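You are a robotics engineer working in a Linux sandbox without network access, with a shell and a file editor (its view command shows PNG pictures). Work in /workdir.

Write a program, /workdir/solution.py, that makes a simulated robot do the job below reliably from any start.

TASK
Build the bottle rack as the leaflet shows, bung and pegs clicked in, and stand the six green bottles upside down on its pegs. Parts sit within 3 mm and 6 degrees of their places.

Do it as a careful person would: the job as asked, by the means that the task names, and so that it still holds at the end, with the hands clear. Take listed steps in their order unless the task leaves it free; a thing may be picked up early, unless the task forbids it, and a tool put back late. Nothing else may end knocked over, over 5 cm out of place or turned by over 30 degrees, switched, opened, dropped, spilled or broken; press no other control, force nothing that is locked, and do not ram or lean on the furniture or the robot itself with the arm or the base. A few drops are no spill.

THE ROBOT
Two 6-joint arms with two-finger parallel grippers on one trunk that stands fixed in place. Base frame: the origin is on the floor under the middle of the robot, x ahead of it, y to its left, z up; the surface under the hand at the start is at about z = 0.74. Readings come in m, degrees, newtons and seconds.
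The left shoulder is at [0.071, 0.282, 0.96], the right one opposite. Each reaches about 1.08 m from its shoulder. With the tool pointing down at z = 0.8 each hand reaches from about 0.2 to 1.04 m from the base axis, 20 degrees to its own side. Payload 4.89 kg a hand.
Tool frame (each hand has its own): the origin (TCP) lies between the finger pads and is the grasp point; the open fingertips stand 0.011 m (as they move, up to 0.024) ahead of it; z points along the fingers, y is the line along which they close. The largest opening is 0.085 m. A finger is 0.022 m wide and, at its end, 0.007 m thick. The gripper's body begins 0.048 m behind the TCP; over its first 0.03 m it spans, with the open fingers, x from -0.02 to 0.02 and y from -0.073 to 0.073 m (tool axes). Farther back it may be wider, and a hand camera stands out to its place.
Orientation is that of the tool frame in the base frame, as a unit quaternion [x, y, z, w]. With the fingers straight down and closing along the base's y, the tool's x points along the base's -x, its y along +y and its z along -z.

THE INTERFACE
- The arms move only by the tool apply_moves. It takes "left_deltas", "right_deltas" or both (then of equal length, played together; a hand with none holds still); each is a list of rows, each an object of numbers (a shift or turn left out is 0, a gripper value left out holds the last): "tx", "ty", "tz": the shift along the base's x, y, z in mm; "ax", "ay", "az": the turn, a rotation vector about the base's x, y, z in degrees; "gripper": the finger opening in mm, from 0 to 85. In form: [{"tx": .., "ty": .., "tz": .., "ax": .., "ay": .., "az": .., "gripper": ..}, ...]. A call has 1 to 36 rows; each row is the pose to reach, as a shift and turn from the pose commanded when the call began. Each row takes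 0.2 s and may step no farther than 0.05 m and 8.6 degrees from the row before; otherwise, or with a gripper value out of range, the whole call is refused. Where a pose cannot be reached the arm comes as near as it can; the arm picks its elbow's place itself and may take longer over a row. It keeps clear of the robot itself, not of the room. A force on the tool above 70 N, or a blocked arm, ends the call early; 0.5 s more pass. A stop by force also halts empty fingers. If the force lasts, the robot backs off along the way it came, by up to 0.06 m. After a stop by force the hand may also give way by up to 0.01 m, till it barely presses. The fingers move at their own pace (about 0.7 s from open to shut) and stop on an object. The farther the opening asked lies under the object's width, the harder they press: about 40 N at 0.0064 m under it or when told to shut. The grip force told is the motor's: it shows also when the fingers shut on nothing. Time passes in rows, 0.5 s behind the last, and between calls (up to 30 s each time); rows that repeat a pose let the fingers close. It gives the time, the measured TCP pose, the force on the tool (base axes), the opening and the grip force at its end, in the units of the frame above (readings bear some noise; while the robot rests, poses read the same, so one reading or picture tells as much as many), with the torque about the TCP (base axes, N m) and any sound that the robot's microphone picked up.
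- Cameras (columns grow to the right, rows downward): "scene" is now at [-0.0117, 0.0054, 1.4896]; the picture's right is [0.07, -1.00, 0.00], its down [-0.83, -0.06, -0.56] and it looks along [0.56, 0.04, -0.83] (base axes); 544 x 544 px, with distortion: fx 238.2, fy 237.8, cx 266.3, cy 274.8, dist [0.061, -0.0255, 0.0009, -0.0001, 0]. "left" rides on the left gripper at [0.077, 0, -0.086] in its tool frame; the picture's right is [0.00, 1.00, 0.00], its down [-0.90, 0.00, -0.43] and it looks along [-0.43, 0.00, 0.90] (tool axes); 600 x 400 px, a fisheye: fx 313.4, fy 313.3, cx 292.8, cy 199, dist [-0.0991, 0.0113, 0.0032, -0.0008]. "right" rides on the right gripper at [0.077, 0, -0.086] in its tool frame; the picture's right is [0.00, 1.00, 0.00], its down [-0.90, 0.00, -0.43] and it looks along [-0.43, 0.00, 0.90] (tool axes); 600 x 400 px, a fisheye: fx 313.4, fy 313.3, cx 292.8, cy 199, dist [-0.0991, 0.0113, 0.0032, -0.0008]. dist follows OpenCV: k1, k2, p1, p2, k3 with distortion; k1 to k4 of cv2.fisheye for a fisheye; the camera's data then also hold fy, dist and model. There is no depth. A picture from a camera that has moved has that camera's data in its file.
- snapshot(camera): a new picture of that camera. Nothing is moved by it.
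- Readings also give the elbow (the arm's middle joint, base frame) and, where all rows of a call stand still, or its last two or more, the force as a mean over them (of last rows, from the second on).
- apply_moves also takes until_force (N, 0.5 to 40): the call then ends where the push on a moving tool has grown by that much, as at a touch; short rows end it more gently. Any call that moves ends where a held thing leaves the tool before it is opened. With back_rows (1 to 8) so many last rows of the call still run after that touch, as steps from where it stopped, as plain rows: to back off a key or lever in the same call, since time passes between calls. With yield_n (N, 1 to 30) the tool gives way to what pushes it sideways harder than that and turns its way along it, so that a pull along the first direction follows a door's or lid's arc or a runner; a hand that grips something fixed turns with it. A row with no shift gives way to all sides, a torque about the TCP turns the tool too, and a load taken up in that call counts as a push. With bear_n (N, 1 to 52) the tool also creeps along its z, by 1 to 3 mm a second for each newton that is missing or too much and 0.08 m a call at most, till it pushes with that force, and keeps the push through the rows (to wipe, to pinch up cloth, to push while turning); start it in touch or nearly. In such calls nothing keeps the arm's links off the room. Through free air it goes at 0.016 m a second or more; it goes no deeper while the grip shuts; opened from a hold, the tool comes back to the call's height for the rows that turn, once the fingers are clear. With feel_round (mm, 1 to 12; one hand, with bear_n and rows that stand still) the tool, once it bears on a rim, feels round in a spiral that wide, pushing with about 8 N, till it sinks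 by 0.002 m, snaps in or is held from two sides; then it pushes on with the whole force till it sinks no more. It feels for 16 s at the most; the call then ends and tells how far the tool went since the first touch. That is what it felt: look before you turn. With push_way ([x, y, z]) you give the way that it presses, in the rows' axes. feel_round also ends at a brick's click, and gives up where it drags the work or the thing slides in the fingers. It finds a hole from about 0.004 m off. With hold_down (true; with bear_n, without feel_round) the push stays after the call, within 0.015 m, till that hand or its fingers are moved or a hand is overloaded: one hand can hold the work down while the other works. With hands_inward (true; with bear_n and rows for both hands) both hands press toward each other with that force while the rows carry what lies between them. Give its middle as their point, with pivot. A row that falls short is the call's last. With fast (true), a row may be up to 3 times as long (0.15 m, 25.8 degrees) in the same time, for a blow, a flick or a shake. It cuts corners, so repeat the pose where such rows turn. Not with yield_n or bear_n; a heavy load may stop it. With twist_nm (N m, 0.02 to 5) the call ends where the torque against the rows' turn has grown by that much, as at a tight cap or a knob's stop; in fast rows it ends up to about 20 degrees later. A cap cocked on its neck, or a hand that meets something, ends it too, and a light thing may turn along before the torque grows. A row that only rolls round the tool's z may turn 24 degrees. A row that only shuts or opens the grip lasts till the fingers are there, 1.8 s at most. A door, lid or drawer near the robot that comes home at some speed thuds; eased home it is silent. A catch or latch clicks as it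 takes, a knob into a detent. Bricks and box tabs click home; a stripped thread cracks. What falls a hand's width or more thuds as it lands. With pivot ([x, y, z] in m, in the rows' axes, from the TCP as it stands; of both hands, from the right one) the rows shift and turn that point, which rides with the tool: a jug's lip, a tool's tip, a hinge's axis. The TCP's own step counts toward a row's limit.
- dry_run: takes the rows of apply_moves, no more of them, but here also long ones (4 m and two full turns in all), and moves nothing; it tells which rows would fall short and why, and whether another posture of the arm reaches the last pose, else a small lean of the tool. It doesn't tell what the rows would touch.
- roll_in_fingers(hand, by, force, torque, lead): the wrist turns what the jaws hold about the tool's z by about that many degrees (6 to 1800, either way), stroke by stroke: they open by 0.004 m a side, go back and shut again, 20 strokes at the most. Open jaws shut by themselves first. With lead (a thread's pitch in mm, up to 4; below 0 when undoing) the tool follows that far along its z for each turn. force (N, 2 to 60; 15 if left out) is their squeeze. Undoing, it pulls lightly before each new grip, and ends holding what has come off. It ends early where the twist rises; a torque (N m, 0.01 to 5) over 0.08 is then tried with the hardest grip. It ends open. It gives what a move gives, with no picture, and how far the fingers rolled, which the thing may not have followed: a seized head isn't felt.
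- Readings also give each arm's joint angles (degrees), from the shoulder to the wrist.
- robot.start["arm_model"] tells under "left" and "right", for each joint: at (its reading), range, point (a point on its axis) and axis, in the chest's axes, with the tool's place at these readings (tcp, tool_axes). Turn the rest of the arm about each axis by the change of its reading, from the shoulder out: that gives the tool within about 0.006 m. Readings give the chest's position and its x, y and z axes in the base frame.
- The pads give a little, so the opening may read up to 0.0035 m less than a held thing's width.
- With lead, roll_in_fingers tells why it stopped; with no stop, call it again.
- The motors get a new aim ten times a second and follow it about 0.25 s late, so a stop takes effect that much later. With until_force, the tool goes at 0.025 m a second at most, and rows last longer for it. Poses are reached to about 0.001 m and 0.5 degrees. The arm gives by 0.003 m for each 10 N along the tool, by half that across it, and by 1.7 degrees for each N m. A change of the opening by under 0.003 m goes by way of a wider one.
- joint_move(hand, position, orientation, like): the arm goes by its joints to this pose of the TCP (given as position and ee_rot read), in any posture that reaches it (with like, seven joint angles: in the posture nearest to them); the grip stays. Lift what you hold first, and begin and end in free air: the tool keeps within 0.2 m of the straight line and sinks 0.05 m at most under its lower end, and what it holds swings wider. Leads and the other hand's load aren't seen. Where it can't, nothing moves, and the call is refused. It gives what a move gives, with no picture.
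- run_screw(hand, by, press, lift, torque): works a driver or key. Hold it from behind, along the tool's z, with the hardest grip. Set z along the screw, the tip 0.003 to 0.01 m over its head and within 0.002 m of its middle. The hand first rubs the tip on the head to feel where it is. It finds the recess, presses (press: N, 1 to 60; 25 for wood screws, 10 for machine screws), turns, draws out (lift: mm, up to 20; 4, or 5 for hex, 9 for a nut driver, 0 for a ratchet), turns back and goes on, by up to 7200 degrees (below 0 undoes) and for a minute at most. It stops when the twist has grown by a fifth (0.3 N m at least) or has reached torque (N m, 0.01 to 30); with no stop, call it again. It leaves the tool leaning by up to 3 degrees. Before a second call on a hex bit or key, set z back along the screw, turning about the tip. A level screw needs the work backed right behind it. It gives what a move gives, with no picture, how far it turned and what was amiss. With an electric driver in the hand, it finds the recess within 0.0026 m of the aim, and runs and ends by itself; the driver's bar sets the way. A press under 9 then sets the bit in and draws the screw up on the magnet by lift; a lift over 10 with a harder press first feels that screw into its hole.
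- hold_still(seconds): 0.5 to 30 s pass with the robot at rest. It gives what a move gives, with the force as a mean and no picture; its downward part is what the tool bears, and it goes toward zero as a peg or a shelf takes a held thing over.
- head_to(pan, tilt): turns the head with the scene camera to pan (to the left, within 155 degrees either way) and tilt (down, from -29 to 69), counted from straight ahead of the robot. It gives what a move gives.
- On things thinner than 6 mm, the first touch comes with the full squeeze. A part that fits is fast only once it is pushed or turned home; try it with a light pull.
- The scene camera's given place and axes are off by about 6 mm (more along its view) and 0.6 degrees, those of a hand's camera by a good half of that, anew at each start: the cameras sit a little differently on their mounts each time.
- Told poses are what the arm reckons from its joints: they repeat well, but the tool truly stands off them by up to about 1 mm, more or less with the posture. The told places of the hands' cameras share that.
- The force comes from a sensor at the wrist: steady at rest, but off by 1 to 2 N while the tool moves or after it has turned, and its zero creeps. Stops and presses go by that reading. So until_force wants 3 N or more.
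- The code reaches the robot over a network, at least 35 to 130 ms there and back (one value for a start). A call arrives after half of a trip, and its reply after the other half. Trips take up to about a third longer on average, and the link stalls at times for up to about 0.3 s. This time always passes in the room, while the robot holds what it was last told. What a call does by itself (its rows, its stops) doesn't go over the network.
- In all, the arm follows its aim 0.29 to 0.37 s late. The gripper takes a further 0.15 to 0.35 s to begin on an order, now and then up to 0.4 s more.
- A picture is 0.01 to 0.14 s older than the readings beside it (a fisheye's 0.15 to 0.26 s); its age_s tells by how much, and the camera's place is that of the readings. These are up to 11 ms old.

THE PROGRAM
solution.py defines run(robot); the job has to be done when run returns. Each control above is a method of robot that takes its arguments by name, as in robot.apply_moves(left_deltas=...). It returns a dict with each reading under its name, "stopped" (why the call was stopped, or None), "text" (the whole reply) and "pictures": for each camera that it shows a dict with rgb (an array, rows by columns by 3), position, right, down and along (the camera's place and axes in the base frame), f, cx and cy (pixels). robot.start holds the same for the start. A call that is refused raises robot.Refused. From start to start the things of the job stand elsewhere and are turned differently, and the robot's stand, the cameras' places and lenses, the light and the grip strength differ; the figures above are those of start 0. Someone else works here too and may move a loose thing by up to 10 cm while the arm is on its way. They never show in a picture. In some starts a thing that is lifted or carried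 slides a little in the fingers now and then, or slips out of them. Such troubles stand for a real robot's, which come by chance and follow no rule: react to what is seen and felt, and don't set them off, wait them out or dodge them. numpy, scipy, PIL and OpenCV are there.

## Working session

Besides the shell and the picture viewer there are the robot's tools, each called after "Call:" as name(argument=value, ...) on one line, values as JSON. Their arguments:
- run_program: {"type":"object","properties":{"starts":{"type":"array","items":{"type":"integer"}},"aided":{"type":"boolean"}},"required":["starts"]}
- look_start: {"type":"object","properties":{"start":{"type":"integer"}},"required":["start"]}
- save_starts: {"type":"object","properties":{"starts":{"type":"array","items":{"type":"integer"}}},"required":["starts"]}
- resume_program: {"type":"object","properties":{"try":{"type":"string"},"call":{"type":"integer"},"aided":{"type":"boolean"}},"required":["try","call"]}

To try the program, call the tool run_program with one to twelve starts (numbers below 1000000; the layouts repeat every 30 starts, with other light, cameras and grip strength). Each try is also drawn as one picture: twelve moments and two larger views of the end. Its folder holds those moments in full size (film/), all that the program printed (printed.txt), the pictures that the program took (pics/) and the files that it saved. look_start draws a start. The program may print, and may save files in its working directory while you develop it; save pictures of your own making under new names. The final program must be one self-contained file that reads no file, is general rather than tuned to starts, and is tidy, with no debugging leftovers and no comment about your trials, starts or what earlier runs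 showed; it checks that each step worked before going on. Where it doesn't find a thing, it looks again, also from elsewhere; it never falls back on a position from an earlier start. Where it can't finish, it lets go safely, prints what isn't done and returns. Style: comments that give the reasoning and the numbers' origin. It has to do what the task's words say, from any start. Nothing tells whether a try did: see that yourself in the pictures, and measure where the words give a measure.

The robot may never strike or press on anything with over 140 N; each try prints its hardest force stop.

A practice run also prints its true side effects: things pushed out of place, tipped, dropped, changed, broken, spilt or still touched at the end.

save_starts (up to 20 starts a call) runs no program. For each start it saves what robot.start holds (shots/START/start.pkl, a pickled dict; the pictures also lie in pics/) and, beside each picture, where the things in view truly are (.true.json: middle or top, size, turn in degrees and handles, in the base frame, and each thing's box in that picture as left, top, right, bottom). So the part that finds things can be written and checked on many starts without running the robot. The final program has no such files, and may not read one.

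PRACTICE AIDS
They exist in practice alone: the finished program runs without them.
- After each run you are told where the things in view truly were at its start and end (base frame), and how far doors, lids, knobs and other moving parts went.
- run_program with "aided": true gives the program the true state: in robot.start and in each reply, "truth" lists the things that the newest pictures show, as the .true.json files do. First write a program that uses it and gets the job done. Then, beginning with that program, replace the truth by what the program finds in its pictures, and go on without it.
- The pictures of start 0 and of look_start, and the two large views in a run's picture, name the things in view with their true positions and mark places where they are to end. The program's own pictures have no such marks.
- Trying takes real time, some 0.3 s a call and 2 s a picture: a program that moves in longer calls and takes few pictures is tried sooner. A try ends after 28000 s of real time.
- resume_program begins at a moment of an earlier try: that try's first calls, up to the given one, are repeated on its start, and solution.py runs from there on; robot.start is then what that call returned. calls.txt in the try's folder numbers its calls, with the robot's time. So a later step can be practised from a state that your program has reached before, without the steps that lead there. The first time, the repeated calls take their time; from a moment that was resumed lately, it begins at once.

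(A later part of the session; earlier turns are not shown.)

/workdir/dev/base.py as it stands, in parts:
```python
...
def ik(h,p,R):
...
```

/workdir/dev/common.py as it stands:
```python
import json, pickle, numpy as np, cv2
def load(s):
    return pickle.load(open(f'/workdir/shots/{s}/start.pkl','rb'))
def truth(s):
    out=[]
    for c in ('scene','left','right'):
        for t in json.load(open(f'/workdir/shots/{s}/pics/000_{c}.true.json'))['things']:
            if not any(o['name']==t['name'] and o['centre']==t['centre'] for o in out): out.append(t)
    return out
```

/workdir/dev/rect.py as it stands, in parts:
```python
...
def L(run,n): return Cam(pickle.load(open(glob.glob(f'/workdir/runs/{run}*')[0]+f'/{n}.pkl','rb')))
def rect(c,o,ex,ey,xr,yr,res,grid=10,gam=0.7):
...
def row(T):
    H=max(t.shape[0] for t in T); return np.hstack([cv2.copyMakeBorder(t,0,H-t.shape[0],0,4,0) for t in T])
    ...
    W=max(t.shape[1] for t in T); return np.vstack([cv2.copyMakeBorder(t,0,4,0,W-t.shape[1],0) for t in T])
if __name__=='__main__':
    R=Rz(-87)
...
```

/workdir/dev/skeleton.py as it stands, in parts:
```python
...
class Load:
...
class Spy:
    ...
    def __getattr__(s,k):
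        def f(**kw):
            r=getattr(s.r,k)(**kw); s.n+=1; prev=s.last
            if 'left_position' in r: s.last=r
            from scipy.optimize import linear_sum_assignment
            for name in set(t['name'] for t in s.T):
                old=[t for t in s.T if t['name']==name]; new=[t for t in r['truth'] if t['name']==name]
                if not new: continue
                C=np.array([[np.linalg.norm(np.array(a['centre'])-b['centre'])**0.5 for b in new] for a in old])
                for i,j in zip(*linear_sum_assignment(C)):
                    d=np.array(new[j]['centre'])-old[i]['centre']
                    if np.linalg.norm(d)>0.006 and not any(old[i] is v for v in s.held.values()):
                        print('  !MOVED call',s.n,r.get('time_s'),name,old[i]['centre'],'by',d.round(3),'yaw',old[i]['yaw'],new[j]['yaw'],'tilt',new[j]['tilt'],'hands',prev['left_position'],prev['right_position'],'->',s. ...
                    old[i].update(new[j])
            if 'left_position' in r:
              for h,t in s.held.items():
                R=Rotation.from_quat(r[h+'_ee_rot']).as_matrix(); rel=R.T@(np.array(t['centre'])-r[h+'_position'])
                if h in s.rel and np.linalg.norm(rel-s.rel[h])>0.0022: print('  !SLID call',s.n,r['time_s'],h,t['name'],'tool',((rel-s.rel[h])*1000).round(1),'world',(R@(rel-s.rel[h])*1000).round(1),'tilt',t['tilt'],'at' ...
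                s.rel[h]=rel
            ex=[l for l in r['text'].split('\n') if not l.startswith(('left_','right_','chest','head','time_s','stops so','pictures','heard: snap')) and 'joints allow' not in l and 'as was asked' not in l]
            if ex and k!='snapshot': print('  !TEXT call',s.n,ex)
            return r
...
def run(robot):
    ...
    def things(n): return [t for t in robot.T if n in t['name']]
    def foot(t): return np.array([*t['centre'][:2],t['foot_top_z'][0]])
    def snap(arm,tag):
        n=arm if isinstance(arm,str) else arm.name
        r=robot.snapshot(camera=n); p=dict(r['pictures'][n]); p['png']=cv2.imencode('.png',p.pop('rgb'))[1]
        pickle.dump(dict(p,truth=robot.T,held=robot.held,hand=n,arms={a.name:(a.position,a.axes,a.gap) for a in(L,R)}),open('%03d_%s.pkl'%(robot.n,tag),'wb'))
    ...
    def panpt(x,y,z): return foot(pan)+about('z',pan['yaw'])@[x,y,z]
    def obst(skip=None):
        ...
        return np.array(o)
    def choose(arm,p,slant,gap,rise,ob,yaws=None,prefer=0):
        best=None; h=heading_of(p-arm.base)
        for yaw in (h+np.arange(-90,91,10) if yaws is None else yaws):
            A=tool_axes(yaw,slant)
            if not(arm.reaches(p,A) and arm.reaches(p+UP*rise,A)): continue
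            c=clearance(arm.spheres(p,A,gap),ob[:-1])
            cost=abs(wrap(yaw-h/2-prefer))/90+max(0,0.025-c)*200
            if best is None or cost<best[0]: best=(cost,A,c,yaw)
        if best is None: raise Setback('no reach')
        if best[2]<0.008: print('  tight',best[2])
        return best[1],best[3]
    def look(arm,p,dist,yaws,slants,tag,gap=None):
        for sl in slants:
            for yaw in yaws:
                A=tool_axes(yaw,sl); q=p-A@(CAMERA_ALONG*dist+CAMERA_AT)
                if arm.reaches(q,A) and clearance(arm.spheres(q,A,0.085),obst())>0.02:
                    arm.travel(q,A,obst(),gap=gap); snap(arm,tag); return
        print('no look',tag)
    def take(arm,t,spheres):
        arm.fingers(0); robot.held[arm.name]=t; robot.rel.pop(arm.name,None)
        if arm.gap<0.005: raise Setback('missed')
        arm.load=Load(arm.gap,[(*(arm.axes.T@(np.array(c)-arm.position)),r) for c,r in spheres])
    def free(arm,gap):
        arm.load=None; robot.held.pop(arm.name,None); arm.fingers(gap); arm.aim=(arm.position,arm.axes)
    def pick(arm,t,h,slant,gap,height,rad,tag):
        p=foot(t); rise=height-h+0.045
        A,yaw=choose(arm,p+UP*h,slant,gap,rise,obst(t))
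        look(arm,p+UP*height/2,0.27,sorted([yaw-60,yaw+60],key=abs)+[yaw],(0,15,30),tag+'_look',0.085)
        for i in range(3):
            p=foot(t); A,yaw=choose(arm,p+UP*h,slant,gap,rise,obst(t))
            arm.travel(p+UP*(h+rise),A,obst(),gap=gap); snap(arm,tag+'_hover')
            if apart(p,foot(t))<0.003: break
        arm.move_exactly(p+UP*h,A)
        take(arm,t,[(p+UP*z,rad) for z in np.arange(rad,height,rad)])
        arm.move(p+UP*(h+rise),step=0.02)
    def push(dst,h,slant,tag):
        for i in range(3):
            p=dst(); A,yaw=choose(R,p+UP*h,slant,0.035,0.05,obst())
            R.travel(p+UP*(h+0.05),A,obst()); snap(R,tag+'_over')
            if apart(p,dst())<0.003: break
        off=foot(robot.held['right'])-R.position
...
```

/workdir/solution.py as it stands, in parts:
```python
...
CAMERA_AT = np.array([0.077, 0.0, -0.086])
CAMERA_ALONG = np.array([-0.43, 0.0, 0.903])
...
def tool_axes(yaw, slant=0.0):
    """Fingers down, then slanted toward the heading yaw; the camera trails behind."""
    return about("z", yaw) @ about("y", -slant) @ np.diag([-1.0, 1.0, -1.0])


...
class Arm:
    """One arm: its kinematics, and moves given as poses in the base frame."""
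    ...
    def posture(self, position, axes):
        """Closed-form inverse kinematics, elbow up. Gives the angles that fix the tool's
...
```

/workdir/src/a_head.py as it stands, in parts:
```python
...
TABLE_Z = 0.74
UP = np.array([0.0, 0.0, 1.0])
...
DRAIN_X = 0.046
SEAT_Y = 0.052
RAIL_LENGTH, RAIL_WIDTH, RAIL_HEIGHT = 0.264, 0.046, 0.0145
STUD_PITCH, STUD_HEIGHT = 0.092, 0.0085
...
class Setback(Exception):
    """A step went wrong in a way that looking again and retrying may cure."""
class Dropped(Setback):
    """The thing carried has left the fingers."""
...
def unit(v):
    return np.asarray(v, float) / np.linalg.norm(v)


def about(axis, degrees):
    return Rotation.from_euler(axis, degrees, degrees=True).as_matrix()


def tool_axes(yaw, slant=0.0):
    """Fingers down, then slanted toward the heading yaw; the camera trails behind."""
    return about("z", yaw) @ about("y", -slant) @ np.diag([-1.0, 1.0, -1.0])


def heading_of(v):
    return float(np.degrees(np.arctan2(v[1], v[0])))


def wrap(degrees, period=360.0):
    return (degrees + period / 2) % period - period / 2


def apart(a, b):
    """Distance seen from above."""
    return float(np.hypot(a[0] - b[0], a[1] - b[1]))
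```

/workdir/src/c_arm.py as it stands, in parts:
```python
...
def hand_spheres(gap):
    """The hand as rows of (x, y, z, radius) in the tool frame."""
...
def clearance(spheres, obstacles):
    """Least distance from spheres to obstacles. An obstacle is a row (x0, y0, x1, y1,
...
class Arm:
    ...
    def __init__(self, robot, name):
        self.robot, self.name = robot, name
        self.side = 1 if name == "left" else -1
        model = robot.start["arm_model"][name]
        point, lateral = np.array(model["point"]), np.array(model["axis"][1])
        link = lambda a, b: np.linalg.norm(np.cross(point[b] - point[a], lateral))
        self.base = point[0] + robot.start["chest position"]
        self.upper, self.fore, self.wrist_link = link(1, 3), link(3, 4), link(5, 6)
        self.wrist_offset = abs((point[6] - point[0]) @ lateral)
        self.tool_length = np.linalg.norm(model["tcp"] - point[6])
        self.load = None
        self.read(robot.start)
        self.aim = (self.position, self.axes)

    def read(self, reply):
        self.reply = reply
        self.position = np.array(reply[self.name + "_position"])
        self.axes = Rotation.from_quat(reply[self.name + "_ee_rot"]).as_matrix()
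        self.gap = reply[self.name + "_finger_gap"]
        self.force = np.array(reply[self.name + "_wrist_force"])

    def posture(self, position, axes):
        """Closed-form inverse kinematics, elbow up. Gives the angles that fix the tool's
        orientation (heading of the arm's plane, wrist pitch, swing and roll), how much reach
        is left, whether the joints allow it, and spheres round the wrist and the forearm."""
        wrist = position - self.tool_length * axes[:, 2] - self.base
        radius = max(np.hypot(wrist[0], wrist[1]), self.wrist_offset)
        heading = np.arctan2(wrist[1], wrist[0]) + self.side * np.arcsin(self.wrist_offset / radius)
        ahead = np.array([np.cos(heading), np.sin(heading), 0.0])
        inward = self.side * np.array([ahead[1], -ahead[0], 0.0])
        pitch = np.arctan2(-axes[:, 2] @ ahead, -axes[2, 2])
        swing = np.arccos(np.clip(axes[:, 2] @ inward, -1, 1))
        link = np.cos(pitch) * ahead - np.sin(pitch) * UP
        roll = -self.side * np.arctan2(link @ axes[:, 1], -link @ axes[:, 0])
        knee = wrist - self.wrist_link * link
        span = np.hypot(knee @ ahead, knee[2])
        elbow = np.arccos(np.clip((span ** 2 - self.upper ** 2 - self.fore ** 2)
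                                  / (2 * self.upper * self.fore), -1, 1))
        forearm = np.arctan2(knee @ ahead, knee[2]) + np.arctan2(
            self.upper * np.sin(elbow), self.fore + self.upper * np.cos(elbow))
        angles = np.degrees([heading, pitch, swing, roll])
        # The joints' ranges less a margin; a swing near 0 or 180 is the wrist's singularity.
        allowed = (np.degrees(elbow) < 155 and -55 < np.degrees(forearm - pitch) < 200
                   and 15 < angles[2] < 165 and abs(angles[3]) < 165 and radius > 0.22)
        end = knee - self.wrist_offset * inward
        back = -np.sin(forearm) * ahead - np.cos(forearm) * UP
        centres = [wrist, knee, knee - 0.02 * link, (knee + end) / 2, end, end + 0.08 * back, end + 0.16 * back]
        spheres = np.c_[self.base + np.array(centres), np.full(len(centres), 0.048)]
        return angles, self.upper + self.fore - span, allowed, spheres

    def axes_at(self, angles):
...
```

```bash
cd /workdir && sed -n 21,48p runs/014*/printed.txt | cut -c1-250; ls runs/014*/ | tr '\n' ' ' | cut -c1-1500; ls -l --time-style=full-iso runs/*/printed.txt runs/014*/{002,041,121,200,304}*.pkl 2>/dev/null| awk '{print $7,$9}'; sed -n 79,86p runs/014*/calls.txt
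```

```text
level [0.519, -0.002, 1.004] 91
given [0.518, -0.002, 1.003] 91 0.0554
over [  2.    0.9 -63.8] 180
down [ 3.00e-01 -1.00e-01  1.52e+02]
  placed [ 0.  0. 88.] 180
  !SLID call 173 327.0 left stubby beer bottle tool [-6.7 -0.5  2.8] world [ 0.5  0.9 -7.2] tilt 81 at [0.52, -0.004, 0.992] gap 0.0256 tcp [0.6894, 0.3876, 0.939] [0.5199, 0.0701, 0.9999]
level [0.52, -0.004, 0.992] 81
given [0.519, -0.004, 0.99] 81 0.0547
over [ -6.7  -2.6 -63.4] 171
  !MOVED call 189 356.3 bottle peg [0.786, 0.108, 0.798] by [0.013 0.001 0.004] yaw 160.0 160.0 tilt 13 hands [0.4797, 0.4502, 1.0809] [0.7823, 0.1997, 0.9839] -> [0.4796, 0.4501, 1.0809] [0.7812, 0.2001, 0.9178]
  !MOVED call 189 356.3 bottle peg [0.782, 0.2, 0.798] by [0.013 0.001 0.004] yaw -118.0 -117.0 tilt 13 hands [0.4797, 0.4502, 1.0809] [0.7823, 0.1997, 0.9839] -> [0.4796, 0.4501, 1.0809] [0.7812, 0.2001, 0.9178]
down [-8.000e-01  1.000e-01  1.598e+02]
  !MOVED call 190 357.9 stubby beer bottle [0.775, 0.197, 0.855] by [-0.148 -0.048 -0.07 ] yaw -53.0 -131.0 tilt 75 hands [0.4796, 0.4501, 1.0809] [0.7812, 0.2001, 0.9178] -> [0.4797, 0.4501, 1.0809] [0.7812, 0.2001, 0.9178]
  !MOVED call 190 357.9 stubby beer bottle [0.564, 0.149, 0.815] by [-0.017 -0.004  0.   ] yaw 95.0 109.0 tilt 0 hands [0.4796, 0.4501, 1.0809] [0.7812, 0.2001, 0.9178] -> [0.4797, 0.4501, 1.0809] [0.7812, 0.2001, 0.9178]
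  !MOVED call 190 357.9 bottle peg [0.799, 0.109, 0.802] by [-0.013 -0.001 -0.004] yaw 160.0 160.0 tilt 0 hands [0.4796, 0.4501, 1.0809] [0.7812, 0.2001, 0.9178] -> [0.4797, 0.4501, 1.0809] [0.7812, 0.2001, 0.9178]
  !MOVED call 190 357.9 bottle peg [0.795, 0.201, 0.802] by [-0.013 -0.001 -0.004] yaw -117.0 -118.0 tilt 0 hands [0.4796, 0.4501, 1.0809] [0.7812, 0.2001, 0.9178] -> [0.4797, 0.4501, 1.0809] [0.7812, 0.2001, 0.9178]
  !MOVED call 191 359.4 stubby beer bottle [0.627, 0.149, 0.785] by [-0.025 -0.013 -0.017] yaw -131.0 -174.0 tilt 90 hands [0.4797, 0.4501, 1.0809] [0.7812, 0.2001, 0.9178] -> [0.4797, 0.4501, 1.0809] [0.7821, 0.2, 0.9682]
  placed [-180.  -64.   10.] 90
  !SLID call 202 383.2 left stubby beer bottle tool [-43.7   0.5   6.3] world [ -0.7  16.6 -41. ] tilt 40 at [0.519, 0.012, 0.958] gap 0.0256 tcp [0.7291, 0.473, 0.9386] [0.52, 0.07, 0.9993]
level [0.519, 0.012, 0.958] 40
given [0.519, 0.012, 0.958] 40 0.0547
  !SLID call 212 403.4 right stubby beer bottle tool [ 2.   0.8 -0.3] world [-2.1  0.3 -0.7] tilt 129 at [0.749, 0.099, 0.946] gap 0.0547 tcp [0.5186, -0.0393, 0.9213] [0.7867, 0.1083, 0.9979]
over [-37.7  -9.3 -51.9] 129
down [-1.000e-01  4.000e-01  1.398e+02]
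  !MOVED call 218 413.5 stubby beer bottle [0.749, 0.099, 0.846] by [ 0.019 -0.025 -0.061] yaw -65.0 -114.0 tilt 90 hands [0.4803, 0.4502, 1.0799] [0.7859, 0.1084, 0.8978] -> [0.4802, 0.4502, 1.08] [0.7858, 0.1084, 0.8978]
  placed [-19. -34.  27.] 90
  !MOVED call 229 433.4 stubby beer bottle [0.602, 0.136, 0.768] by [0.006 0.    0.   ] yaw -174.0 -174.0 tilt 90 hands [0.545, 0.1457, 0.8836] [0.4995, -0.3502, 1.05] -> [0.5448, 0.1446, 0.9356] [0.4995, -0.3502, 1.05]
level [0.52, -0.005, 0.998] 89
002_survey.pkl 004_survey.pkl 006_survey.pkl 008_survey.pkl 010_survey.pkl 012_survey.pkl 014_survey.pkl 015_scene.pkl 017_calib.pkl 019_calib.pkl 021_calib.pkl 023_calib.pkl 026_calib.pkl 028_calib.pkl 030_calib.pkl 032_calib.pkl 034_bung_look.pkl 036_bung_hover.pkl 042_bung_over.pkl 048_rail_look.pkl 050_rail_hover.pkl 057_rail_over.pkl 065_rail_in.pkl 067_rail_look.pkl 069_rail_hover.pkl 076_rail_over.pkl 082_rail_in.pkl 086_peg_look.pkl 088_peg_hover.pkl 093_peg_over.pkl 100_peg_look.pkl 102_peg_hover.pkl 109_peg_over.pkl 115_peg_look.pkl 117_peg_hover.pkl 124_peg_over.pkl 135_pegs_in.pkl 138_bottle_look.pkl 140_bottle_hover.pkl 146_bottle_neck.pkl 148_bottle_level.pkl 150_bottle_meet.pkl 155_bottle_given.pkl 158_bottle_over.pkl 165_bottle_look.pkl 167_bottle_hover.pkl 172_bottle_neck.pkl 174_bottle_level.pkl 176_bottle_meet.pkl 183_bottle_given.pkl 186_bottle_over.pkl 194_bottle_look.pkl 196_bottle_hover.pkl 201_bottle_neck.pkl 203_bottle_level.pkl 205_bottle_meet.pkl 210_bottle_given.pkl 213_bottle_over.pkl 222_bottle_look.pkl 224_bottle_hover.pkl 230_bottle_neck.pkl 232_bottle_level.pkl 234_bottle_meet.pkl 240_bottle_given.pkl 243_bottle_over.pkl 250_bottle_look.pkl 252_bottle_hover.pkl 257_bottle_neck.pkl 259_bottle_level.pkl 261_bottle_meet.pkl 266_bottle_given.pkl 269_bottle_over.pkl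 276_bottle_look.pkl 278_bottle_hover.pkl 283_bottle_neck.pkl 285_bottle_level.pkl 287_bottle_meet.pkl 293_bottle_given.pkl 296_bottle_over.pkl 305_done.pkl 306_done_scene.pkl calls.txt 
01:52:23.973961762 runs/004_start0/printed.txt
01:53:47.605958006 runs/005_start0/printed.txt
01:59:36.681942330 runs/006_start0/printed.txt
02:06:23.266750471 runs/007_start0/printed.txt
02:11:53.797909226 runs/008_start0/printed.txt
02:16:24.147163791 runs/009_start0/printed.txt
02:23:40.833877474 runs/010_start0/printed.txt
02:26:32.841869750 runs/011_start0/printed.txt
02:31:28.089856490 runs/012_start0/printed.txt
02:35:46.445844888 runs/013_start0/printed.txt
02:39:24.065236446 runs/014_start0/002_survey.pkl
02:59:39.793780518 runs/014_start0/printed.txt
79 145.5 s apply_moves
80 146.7 s apply_moves
81 150.5 s apply_moves
82 150.5 s snapshot
83 153.4 s apply_moves
84 154.4 s apply_moves
85 157.9 s apply_moves
86 158.0 s snapshot
```

```bash
cd /workdir && cat > /tmp/a.py <<'EOF'
import sys; sys.path.insert(0,'/workdir/dev'); sys.path.insert(0,'/workdir')
from common import *
from solution import *
class Rb: start=load(0)
R=Arm(Rb,'right')
print(R.upper,R.fore,R.wrist_link,R.wrist_offset,R.tool_length,R.base)
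d=pickle.load(open('runs/014_start0/082_rail_in.pkl','rb')); p,A,g=d['arms']['right']; print(p,R.posture(p,A)[:3])
for sl in (0,15,30):
  for yaw in (-50,70,10):
    A=tool_axes(yaw,sl); q=np.array([1.011,-0.22,0.78])-A@(CAMERA_ALONG*0.27+CAMERA_AT); print(sl,yaw,q.round(3),R.posture(q,A)[:3])
print(R.posture(np.array([0.7466,0.0936,1.043]),Rotation.from_quat([0.001,1,0.003,-0.007]).as_matrix())[:3])
for t in d['truth']: 
    if 'e peg' in t['name']: print(t['centre'])
EOF
python3 /tmp/a.py; ls runs/014*/film; cat runs/014*/pics/09[0-9]*.json | cut -c1-200 | head -3
```

```text
0.424986870798097 0.39196018912163205 0.14149548997953645 0.13411685 0.1420010211230891 [ 0.0599 -0.42    0.9597]
[0.722  0.1004 0.9119] (array([28.79360327,  9.64769674, 88.7745912 ,  8.80086081]), np.float64(0.09243093604581931), np.True_)
0 -50 [ 0.986 -0.19   0.938] (array([ 5.86572482,  0.        , 90.        , 55.86572482]), np.float64(0.0048913178227008025), np.True_)
0 70 [ 0.998 -0.257  0.938] (array([  1.7760383,   0.       ,  90.       , -68.2239617]), np.float64(0.007149094858474481), np.True_)
0 10 [ 0.972 -0.227  0.938] (array([ 3.68752376,  0.        , 90.        , -6.31247624]), np.float64(0.026136936907495967), np.True_)
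15 -50 [ 0.96  -0.16   0.922] (array([  9.84925412,  -7.66507521, 102.93247759,  58.97922275]), np.float64(0.03960843733978603), np.True_)
15 70 [ 0.984 -0.294  0.922] (array([ -2.67986132,  -4.56089923,  75.69502151, -72.10723005]), np.float64(0.04652817493275441), np.True_)
15 10 [ 0.934 -0.234  0.922] (array([  3.12008684, -14.89680932,  88.22333872,  -6.64762041]), np.float64(0.10481702636568191), np.True_)
30 -50 [ 0.939 -0.134  0.897] (array([ 13.67945815, -14.35895054, 116.62593365,  60.26483011]), np.float64(0.06365921641691785), np.True_)
30 70 [ 0.972 -0.326  0.897] (array([ -6.91878162,  -7.44481994,  60.85476276, -74.98080715]), np.float64(0.07756331176475673), np.True_)
30 10 [ 0.9   -0.24   0.897] (array([  2.51622625, -29.78821479,  86.2661015 ,  -6.49034463]), np.float64(0.16290977935800333), np.True_)
(array([27.6820661 ,  0.54995887, 89.32240114, 27.79340556]), np.float64(0.07491342386561284), np.True_)
[1.011, -0.22, 0.78]
[0.707, -0.418, 0.78]
[0.751, -0.282, 0.784]
[0.813, -0.307, 0.784]
[0.903, -0.03, 0.78]
[1.007, -0.316, 0.78]
00_0s.png
01_24s.png
02_50s.png
03_85s.png
04_113s.png
05_150s.png
06_192s.png
07_238s.png
08_300s.png
09_393s.png
10_491s.png
11_577s.png
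{"position": [0.6884, 0.0252, 0.8957], "right": [-0.9987, -0.0514, 0.001], "down": [-0.0461, 0.9025, 0.4284], "along": [-0.0228, 0.4277, -0.9037], "f": 313.4, "cx": 292.8, "cy": 199.0, "fy": 313.3, "d
```

```bash
cd /workdir && python3 - <<'EOF'
s=open('src/c_arm.py').read()
s=s.replace("""        self.upper, self.fore, self.wrist_link = link(1, 3), link(3, 4), link(5, 6)
""","""        self.upper, self.fore = link(1, 3), link(3, 4)
        self.wrist_link = abs((point[6] - point[5]) @ model["axis"][5])
""")
s=s.replace("""np.linalg.norm(model["tcp"] - point[6])""","""(model["tcp"] - point[5]) @ np.array(model["tool_axes"][2])""")
open('src/c_arm.py','w').write(s)
EOF
python3 /tmp/a.py | sed -n '1p;12p'
cat >> dev/rect.py <<'EOF'
def D(run,n):
    d=pickle.load(open(glob.glob(f'/workdir/runs/{run}*/{n}*.pkl')[0],'rb')); d['rgb']=cv2.imdecode(d['png'],1); return d
EOF
cat > /tmp/a.py <<'EOF'
import sys; sys.path.insert(0,'/workdir/dev')
from rect import *
T=[rect(Cam(D('014',n)),[0.735,-0.148,0.752],[0,-1,0],[1,0,0],(-60,240),(-180,180),0.6,20) for n in('048','067')]
T.append(cv2.resize(L('005','rail3').rgb[::-1,::-1,::-1],None,fx=1,fy=1))
cv2.imwrite('view/v.png',row(T))
EOF
python3 /tmp/a.py
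```

```text
0.424986870798097 0.39196018912163205 0.14149548997953645 0.13411685 0.1420010211230891 [ 0.0599 -0.42    0.9597]
(array([27.6820661 ,  0.54995887, 89.32240114, 27.79340556]), np.float64(0.07491342386561284), np.True_)
```

View /workdir/view/v.png

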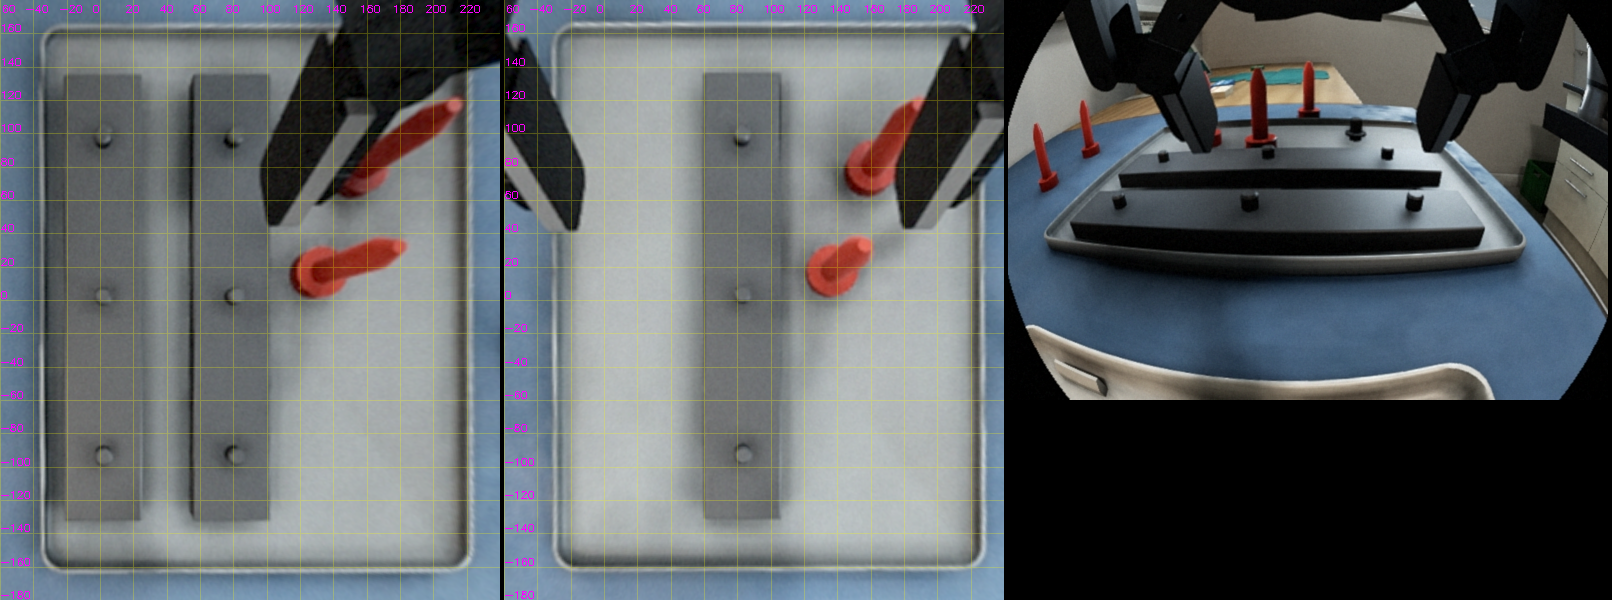

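```bash
cd /workdir && python3 - <<'EOF'
s=open('src/a_head.py').read()
a=s.index('def tool_axes'); b=s.index('def heading_of')
s=s[:a]+'''def pose_at(position, yaw, slant=0.0, swing=0.0):
    """A tool pose as six numbers. From fingers straight down, the tool is slanted about its
    closing line toward the heading yaw (the camera trails behind), then swung sideways."""
    return np.r_[position, yaw, slant, swing].astype(float)


def axes_of(pose):
    return about("ZXY", [pose[3], pose[5], -pose[4]]) * [-1.0, 1.0, -1.0]


def shifted(pose, by):
    return pose + np.r_[by, 0, 0, 0]


'''+s[b:]
open('src/a_head.py','w').write(s)
s=open('src/c_arm.py').read()
a=s.index('        self.load = None\n        self.read(robot.start)')
s=s[:a]+'''        self.load = None
        self.heard = ""
        self.read(robot.start)
        self.commanded = (self.position, self.axes)
        yaw, swing, slant = Rotation.from_matrix(self.axes * [-1, 1, -1]).as_euler("ZXY", degrees=True)
        self.pose = pose_at(self.position, yaw, -slant, swing)

    def read(self, reply):
        self.position = np.array(reply[self.name + "_position"])
        self.axes = Rotation.from_quat(reply[self.name + "_ee_rot"]).as_matrix()
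        self.gap = reply[self.name + "_finger_gap"]
        self.force = np.array(reply[self.name + "_wrist_force"])

    def posture(self, pose):
        """Closed-form inverse kinematics, elbow up: how much reach is left, whether the joints
        allow the pose, and spheres round the wrist and the end of the forearm."""
        axes = axes_of(pose)
        wrist = pose[:3] - self.tool_length * axes[:, 2] - self.base
        radius = max(np.hypot(wrist[0], wrist[1]), self.wrist_offset)
        heading = np.arctan2(wrist[1], wrist[0]) + self.side * np.arcsin(self.wrist_offset / radius)
        ahead = np.array([np.cos(heading), np.sin(heading), 0.0])
        inward = self.side * np.array([ahead[1], -ahead[0], 0.0])
        pitch = np.arctan2(-axes[:, 2] @ ahead, -axes[2, 2])
        link = np.cos(pitch) * ahead - np.sin(pitch) * UP
        roll = np.arctan2(link @ axes[:, 1], -link @ axes[:, 0])
        knee = wrist - self.wrist_link * link
        span = np.hypot(knee @ ahead, knee[2])
        elbow = np.arccos(np.clip((span ** 2 - self.upper ** 2 - self.fore ** 2)
                                  / (2 * self.upper * self.fore), -1, 1))
        forearm = np.arctan2(knee @ ahead, knee[2]) + np.arctan2(
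            self.upper * np.sin(elbow), self.fore + self.upper * np.cos(elbow))
        # The joints' ranges less a margin; a tool square to the arm's plane is a singularity.
        allowed = (np.degrees(elbow) < 155 and -55 < np.degrees(forearm - pitch) < 262
                   and abs(axes[:, 2] @ inward) < 0.97 and abs(np.degrees(roll)) < 165 and radius > 0.22)
        end = knee - self.wrist_offset * inward
        back = -np.sin(forearm) * ahead - np.cos(forearm) * UP
        centres = [wrist, knee, knee - 0.02 * link, (knee + end) / 2, end, end + 0.08 * back, end + 0.16 * back]
        spheres = np.c_[self.base + np.array(centres), np.full(len(centres), 0.048)]
        return self.upper + self.fore - span, allowed, spheres

    def reaches(self, pose):
        spare, allowed, _ = self.posture(pose)
        return allowed and spare >= 0.005

    def spheres(self, pose, gap, load=None):
        local = hand_spheres(gap) if load is None else np.vstack([hand_spheres(gap), load.spheres()])
        return np.vstack([np.c_[pose[:3] + local[:, :3] @ axes_of(pose).T, local[:, 3]], self.posture(pose)[2]])

    @staticmethod
    def line(start, end, step=0.045):
        """Poses from start to end, in steps that one row may take (0.05 m and 8.6 degrees)."""
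        probes = [axes_of(pose) for pose in np.linspace(start, end, 7)]
        arc = 6 * np.degrees(max(Rotation.from_matrix(b @ a.T).magnitude() for a, b in zip(probes, probes[1:])))
        rows = int(max(1, np.ceil(np.linalg.norm(end[:3] - start[:3]) / step), np.ceil(arc / 8.0)))
        return list(np.linspace(start, end, rows + 1)[1:])

    def play(self, poses, gap=None, settle=0, **options):
        """Run through poses. Returns True if a touch that was asked for ended the move."""
        poses = list(poses) + [poses[-1]] * settle
        if np.degrees(Rotation.from_matrix(axes_of(poses[0]) @ self.commanded[1].T).magnitude()) > 8.5:
            poses.insert(0, self.pose)
        self.heard = ""
        for first in range(0, len(poses), 36):
            part = poses[first:first + 36]
            rows = []
            for pose in part:
                turn = Rotation.from_matrix(axes_of(pose) @ self.commanded[1].T).as_rotvec(degrees=True)
                values = np.r_[(pose[:3] - self.commanded[0]) * 1000, turn]
                rows.append(dict(zip(("tx", "ty", "tz", "ax", "ay", "az"), values.tolist())))
            if gap is not None and first == 0:
                rows[0]["gripper"] = float(np.clip(gap * 1000, 0, 85))
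            reply = self.robot.apply_moves(**{self.name + "_deltas": rows}, **options)
            self.read(reply)
            self.heard += str(reply.get("heard", ""))
            stopped, short = reply["stopped"], "out of reach" in reply["text"]
            if stopped or short:
                # Rows count from the commanded pose, which the robot resets in these cases.
                self.pose = min([self.pose] + part, key=lambda pose: np.abs(axes_of(pose) - self.axes).sum())
                self.take_measured_pose()
            else:
                self.pose, self.commanded = part[-1], (part[-1][:3], axes_of(part[-1]))
            if self.load is not None and self.gap < self.load.gap / 2:
                self.load = None
                raise Dropped("it slipped out of the %s hand" % self.name)
            if stopped and "as was asked" in stopped:
                return True
            if stopped or (short and np.linalg.norm(self.position - part[-1][:3]) > 0.01):
                raise Setback(stopped or "the %s arm fell short" % self.name)
        return False

    def take_measured_pose(self):
        self.pose = np.r_[self.position, self.pose[3:]]
        self.commanded = (self.position, self.axes)

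    def move(self, pose, step=0.035, **options):
        return self.play(self.line(self.pose, pose, step), **options)

    def shift(self, by, step=0.02, **options):
        return self.move(shifted(self.pose, by), step, **options)

    def move_exactly(self, pose, step=0.02, **options):
        """Move through free air, and take out what earlier stops have left of an offset."""
        for _ in range(2):
            self.move(pose, step, settle=2, **options)
            twist = np.degrees(Rotation.from_matrix(axes_of(pose) @ self.axes.T).magnitude())
            if np.linalg.norm(self.position - pose[:3]) < 0.0006 and twist < 0.4:
                break
            self.take_measured_pose()

    def fingers(self, gap):
        self.play([self.pose], gap=gap, settle=1)

    def within_reach(self, pose):
        """The pose, drawn in toward the arm's base as far as its reach demands."""
        inward = unit((self.base - pose[:3]) * [1, 1, 0])
        for _ in range(8):
            lack = 0.004 - self.posture(pose)[0]
            if lack <= 0:
                break
            pose = shifted(pose, (lack + 0.001) * inward)
        return pose

    def travel(self, goal, obstacles, gap=None, settle=2):
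        """Go up, across and down, at the lowest height that clears the obstacles well."""
        start = self.pose
        across = [start] + self.line(start, goal, 0.04)
        width = max(self.gap, gap or 0)
        # Things may have been shifted since they were seen, so a long way gives them a wide berth.
        wide = obstacles + [0, 0, 0, 0, min(0.1, apart(start, goal)), 0]
        best = None
        for height in np.arange(min(start[2], goal[2]), max(1.24, goal[2] + 0.01), 0.015):
            level = [self.within_reach(shifted(pose, UP * max(0, height - pose[2]))) for pose in across]
            body = np.vstack([self.spheres(pose, width, self.load) for pose in level])
            room = min(clearance(body, obstacles), clearance(body, wide[wide[:, 5] < TABLE_Z + 0.2]))
            if best is None or room > best[0] + 0.002:
                best = (room, level)
            if room > 0.018:
                break
        poses = []
        for a, b in zip([start] + best[1], best[1] + [goal]):
            if not np.allclose(a, b):
                poses += self.line(a, b)
        self.play(poses or [goal], gap=gap, settle=settle)


'''
open('src/c_arm.py','w').write(s)

s=open('dev/skeleton.py').read()
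a=s.index('    def choose(')
s=s[:a]+'''    def choose(arm,p,slant,gap,rise,ob,yaws=None,prefer=0):
        best=None; h=heading_of(p-arm.base)
        for sl in (slant,slant+15):
          for yaw in (h+np.arange(-90,91,10) if yaws is None else [h+wrap(y-h) for y in yaws]):
            P=pose_at(p,yaw,sl)
            if not(arm.reaches(P) and arm.reaches(shifted(P,UP*rise))): continue
            c=clearance(arm.spheres(P,gap),ob[:-1])
            cost=abs(wrap(yaw-h/2-prefer))/90+max(0,0.025-c)*200
            if best is None or cost<best[0]: best=(cost,P,c)
          if best is not None: break
          print('  more slant')
        if best is None: raise Setback('no reach')
        if best[2]<0.008: print('  tight',best[2])
        return best[1]
    def look(arm,p,dist,yaws,slants,tag,gap=None):
        for sl in slants:
            for yaw in yaws:
                P=pose_at(p,yaw,sl); P=shifted(P,-axes_of(P)@(CAMERA_ALONG*dist+CAMERA_AT))
                if arm.reaches(P) and clearance(arm.spheres(P,0.085),obst())>0.02:
                    arm.travel(P,obst(),gap=gap); snap(arm,tag); return
        print('no look',tag)
    def take(arm,t,spheres):
        arm.fingers(0); robot.held[arm.name]=t; robot.rel[arm.name]=arm.axes.T@(np.array(t['centre'])-arm.position)
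        if arm.gap<0.005: raise Setback('missed')
        arm.load=Load(arm.gap,[(*(arm.axes.T@(np.array(c)-arm.position)),r) for c,r in spheres])
    def free(arm,gap):
        arm.load=None; robot.held.pop(arm.name,None); arm.fingers(gap); arm.take_measured_pose()
    def pick(arm,t,h,slant,gap,height,rad,tag,lk=True):
        p=foot(t); rise=height-h+0.045
        P=choose(arm,p+UP*h,slant,gap,rise,obst(t)); yaw=P[3]
        if lk: look(arm,p+UP*height/2,0.27,sorted([yaw-50,yaw+50],key=abs)+[yaw],(0,15,30),tag+'_look',0.085)
        for i in range(3):
            p=foot(t); P=choose(arm,p+UP*h,slant,gap,rise,obst(t))
            arm.travel(shifted(P,UP*rise),obst(),gap=gap); snap(arm,tag+'_hover')
            if apart(p,foot(t))<0.003: break
        arm.move_exactly(P)
        take(arm,t,[(p+UP*z,rad) for z in np.arange(rad,height,rad)])
        arm.shift(UP*rise)
    def push(dst,h,tag):
        slant=R.pose[4]
        for i in range(3):
            p=dst(); P=choose(R,p+UP*h,slant,0.035,0.05,obst())
            R.travel(shifted(P,UP*0.05),obst()); snap(R,tag+'_over')
            if apart(p,dst())<0.003: break
        off=foot(robot.held['right'])-R.position
        R.move_exactly(pose_at(p-off+UP*0.012,*P[3:]))
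        R.play([R.pose],settle=12,bear_n=15,push_way=[0,0,-1]); R.take_measured_pose()
        ok='snap' in R.heard
        if not ok: print(tag,'push',ok,round((R.position+off-p)[2]*1000,1),R.force)
        return ok
    def attempt(f,*a):
        for i in range(2):
            try: return f(*a)
            except Setback as e:
                print('SETBACK',robot.n,repr(e))
                for arm in(L,R):
                    t=robot.held.get(arm.name)
                    if t is not None:
                        free(arm,0.085); robot.hold_still(seconds=3); print('   lies',t); snap(arm,'drop')
                        if t['centre'][2]>0.7: look(arm,np.array(t['centre']),0.27,(0,30,-30),(0,15,30),'drop_look'); look(arm,np.array(t['centre']),0.27,(70,-70),(0,15,30),'drop_look')
                        if t['tilt']>10 or t['centre'][2]<0.7: return
    high=np.array([(0.5,0,0.5,0,2,1.06)])
    for arm,pts in((L,((0.72,0.35),(0.47,0.15),(0.42,0.5))),(R,((0.72,-0.2),(0.72,-0.45),(0.47,-0.1),(0.42,-0.5)))):
        for x,y in pts: arm.travel(pose_at([x,y,1.11],0),high); snap(arm,'survey')
    snap('scene','scene')
    for arm in(L,R):
        h=heading_of(foot(pan)-arm.base)
        look(arm,foot(pan),0.32,(h/2,h),(-10,0,10,20),'calib')
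        for d in(-60,60):
            arm.travel(arm.within_reach(pose_at(panpt(DRAIN_X,0,0.14),h/2+d)),obst()); snap(arm,'calib')
        if arm is L: L.travel(pose_at([0.42,0.5,1.08],0),obst())
    def bung():
        pick(R,things('bung')[0],0.0365,0,0.04,0.024,0.011,'bung')
        push(lambda:panpt(DRAIN_X,0,0.005),0.0365,'bung'); free(R,0.035); R.shift(UP*0.04)
    attempt(bung)
    def rail(t,side):
        look(R,foot(t),0.28,(0,),(-20,-10,0,10),'rail_look',0.085)
        for i in range(3):
            p=foot(t); P=pose_at(p+UP*0.028,wrap(t['yaw'],180))
            R.travel(shifted(P,UP*0.05),obst(),gap=0.054); snap(R,'rail_hover')
            if apart(p,foot(t))<0.003: break
        R.move_exactly(P)
        take(R,t,[(p+axes_of(P)[:,0]*x+UP*0.02,0.025) for x in np.linspace(-.115,.115,7)]); R.shift(UP*0.05)
        for i in range(3):
            p=panpt(0,side*SEAT_Y,0.004); P=choose(R,p+UP*0.028,0,0.056,0.04,obst(),[pan['yaw'],pan['yaw']+180])
            R.travel(shifted(P,UP*0.04),obst()); snap(R,'rail_over')
            if apart(p,panpt(0,side*SEAT_Y,0))<0.003: break
        R.move_exactly(shifted(P,UP*0.017)); R.move(shifted(P,-UP*0.002),step=0.003,settle=1)
        free(R,0.056); R.shift(UP*0.04); print('rail',t['foot_top_z'],t['tilt'])
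        look(R,foot(pan),0.28,(20,40),(-10,0,10,20),'rail_in',0.085)
    rails=things('rail')
    for t,side in zip(rails,(1,-1)): attempt(rail,t,side)
    def peg(t,r,x,i):
        pick(R,t,0.06,25,0.04,0.08,0.015,'peg',i%2==0)
        push(lambda:foot(r)+about('z',r['yaw'])@[x,0,RAIL_HEIGHT],0.06,'peg'); free(R,0.035); R.shift(UP*0.05)
    pegs=things('e peg')
    for i,t in enumerate(pegs): attempt(peg,t,rails[i//3],(i%3-1)*STUD_PITCH,i)
    look(R,foot(pan),0.3,(20,40),(-10,0,10,20),'pegs_in',0.085)
    H=np.array([0.52,0.07,1.0])
    R.travel(pose_at([0.52,-0.3,1.05],0,30),obst())
    def bottle(t,pg,i):
        pick(L,t,0.146,30,0.06,0.15,0.028,'bottle',i%2==0)
        L.travel(pose_at(H+UP*0.1,110,30),obst(),settle=0); L.move(pose_at(H,180,30,90),settle=2); snap(L,'bottle_level'); print('level',((t['centre']-L.position)*1000).round(),t['tilt'],L.gap,end=' ')
        c=np.array(t['centre']); G=pose_at(c+unit(c-L.position)*0.063,0,30,90)
        R.move(shifted(G,[0,-0.08,0]),gap=0.085,settle=2)
        if i%2==0: snap(R,'bottle_meet')
        R.move_exactly(G); take(R,t,[(c+[0,y,0],0.028) for y in(-0.05,0,0.047)])
        free(L,0.06); L.shift([0,0.08,0],settle=2); print('given',((t['centre']-R.position)*1000).round(),t['tilt'],R.gap,end=' ')
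        L.move(pose_at([0.48,0.45,1.08],30,30))
        R.move(pose_at([0.52,-0.1,1.1],0,30))
        for i in range(3):
            p=foot(pg); P=choose(R,p+UP*0.15,30,0.068,0.085,obst())
            R.travel(shifted(P,UP*0.09),obst()); snap(R,'bottle_over')
            if apart(p,foot(pg))<0.003: break
        off=(np.array(t['centre'])-R.position); print('over',(off*1000).round(1),t['tilt'],end=' ')
        P=shifted(P,-off*[1.5,1.5,0])
        R.move_exactly(shifted(P,UP*0.076)); R.move(shifted(P,-UP*0.01),step=0.005,until_force=6); print('down',((R.position-p)*1000).round(1)[2],end=' ')
        free(R,0.068); R.shift(UP*0.05,step=0.015); print('placed',((np.array(t['centre'])-foot(pg))*1000).round(1),t['tilt'])
    done=[t for t in sorted(pegs[:3],key=lambda t:-apart(t['centre'],R.base))+sorted(pegs[3:],key=lambda t:-apart(t['centre'],R.base)) if abs(foot(t)[2]-0.758)<0.002]
    for i,(t,pg) in enumerate(zip(things('beer'),done)):
        attempt(bottle,t,pg,i)
        attempt(lambda:R.travel(pose_at([0.52,-0.3,1.05],0,30),obst(),settle=0))
    look(R,foot(pan)+UP*0.15,0.25,(20,40),(0,10,20),'done',0.085); snap('scene','done_scene')
    print('.'*3000)
'''
open('dev/skeleton.py','w').write(s)
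EOF
cat src/a_head.py src/c_arm.py dev/skeleton.py > solution.py
cat > dev/mock.py <<'EOF'
"""kinematic stand-in for the robot, to catch coding errors before a real try"""
import sys; sys.path.insert(0,'/workdir/dev'); sys.path.insert(0,'/workdir')
from common import *
import base, copy
from scipy.spatial.transform import Rotation as Rot
class Mock:
    class Refused(Exception): pass
    def __init__(s,n):
        s.start=load(n); s.T=truth(n); s.start['truth']=copy.deepcopy(s.T); s.t=0; s.calls=0; s.pics=0
        s.P={h:(np.array(s.start[h+'_position']),Rot.from_quat(s.start[h+'_ee_rot']).as_matrix()) for h in('left','right')}; s.g={'left':.085,'right':.085}; s.held={}
    def rep(s,text=''):
        r=dict(stopped=None,text=text,time_s=s.t,truth=copy.deepcopy(s.T),pictures={})
        for h,(p,R) in s.P.items(): r.update({h+'_position':list(p),h+'_ee_rot':Rot.from_matrix(R).as_quat(),h+'_finger_gap':s.g[h],h+'_wrist_force':[0,0,0]})
        return r
    def hold_still(s,seconds): s.t+=seconds; return s.rep()
    def snapshot(s,camera):
        s.pics+=1; r=s.rep(); r['pictures']={camera:s.start['pictures'][camera]}; return r
    def apply_moves(s,left_deltas=None,right_deltas=None,**kw):
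        s.calls+=1; text=''
        for h,rows in(('left',left_deltas),('right',right_deltas)):
            if not rows: continue
            assert len(rows)<=36; s.t+=0.2*len(rows)+0.7; p0,R0=s.P[h]
            for r in rows:
                p=p0+np.array([r[k] for k in('tx','ty','tz')])/1000; R=Rot.from_rotvec([r[k] for k in('ax','ay','az')],degrees=True).as_matrix()@R0
                assert np.linalg.norm(p-s.P[h][0])<=0.05 and np.degrees(Rot.from_matrix(R@s.P[h][1].T).magnitude())<=8.6
                q,L=base.ik(h,p,R); q0,_=base.ik(h,*s.P[h])
                if L>0.8165 or abs(q[3])>175 or not 12<q[2]<168 or np.abs(q-q0).max()>30: print('MOCK: bad pose',h,s.calls,p.round(3),q.round(),round(L,3))
                s.P[h]=(p,R)
                if h in s.held:
                    t,rel=s.held[h]; c=p+R@rel; t['foot_top_z']=[z+c[2]-t['centre'][2] for z in t['foot_top_z']]; t['centre']=list(c)
                if 'gripper' in r:
                    s.g[h]=r['gripper']/1000; s.held.pop(h,None)
                    if r['gripper']==0:
                        t=min(s.T[1:],key=lambda t:np.linalg.norm((p-t['centre'])*[1,1,0.5])); s.held[h]=(t,R.T@(t['centre']-p)); s.g[h]=0.02
        r=s.rep('time_s')
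        if 'bear_n' in kw: r['heard']='snap'
        return r
if __name__=='__main__':
    import solution,os; os.chdir('/tmp')
    for n in map(int,sys.argv[1:]):
        m=Mock(n); solution.run(m); print(n,'time',m.t,'calls',m.calls,'pics',m.pics)
EOF
time python3 dev/mock.py 1 9 14 19 | grep -v '^level\|^rail\|^\.\.' | cut -c1-200 | head -40
```

```text
1 time 238.60000000000008 calls 106 pics 43
  tight 0.0064120104401436916
  tight 0.007128295148567158
9 time 245.00000000000009 calls 106 pics 43
14 time 248.80000000000007 calls 106 pics 43
19 time 239.2000000000001 calls 106 pics 43
real	0m9.637s
user	0m9.528s
sys	0m0.204s
```

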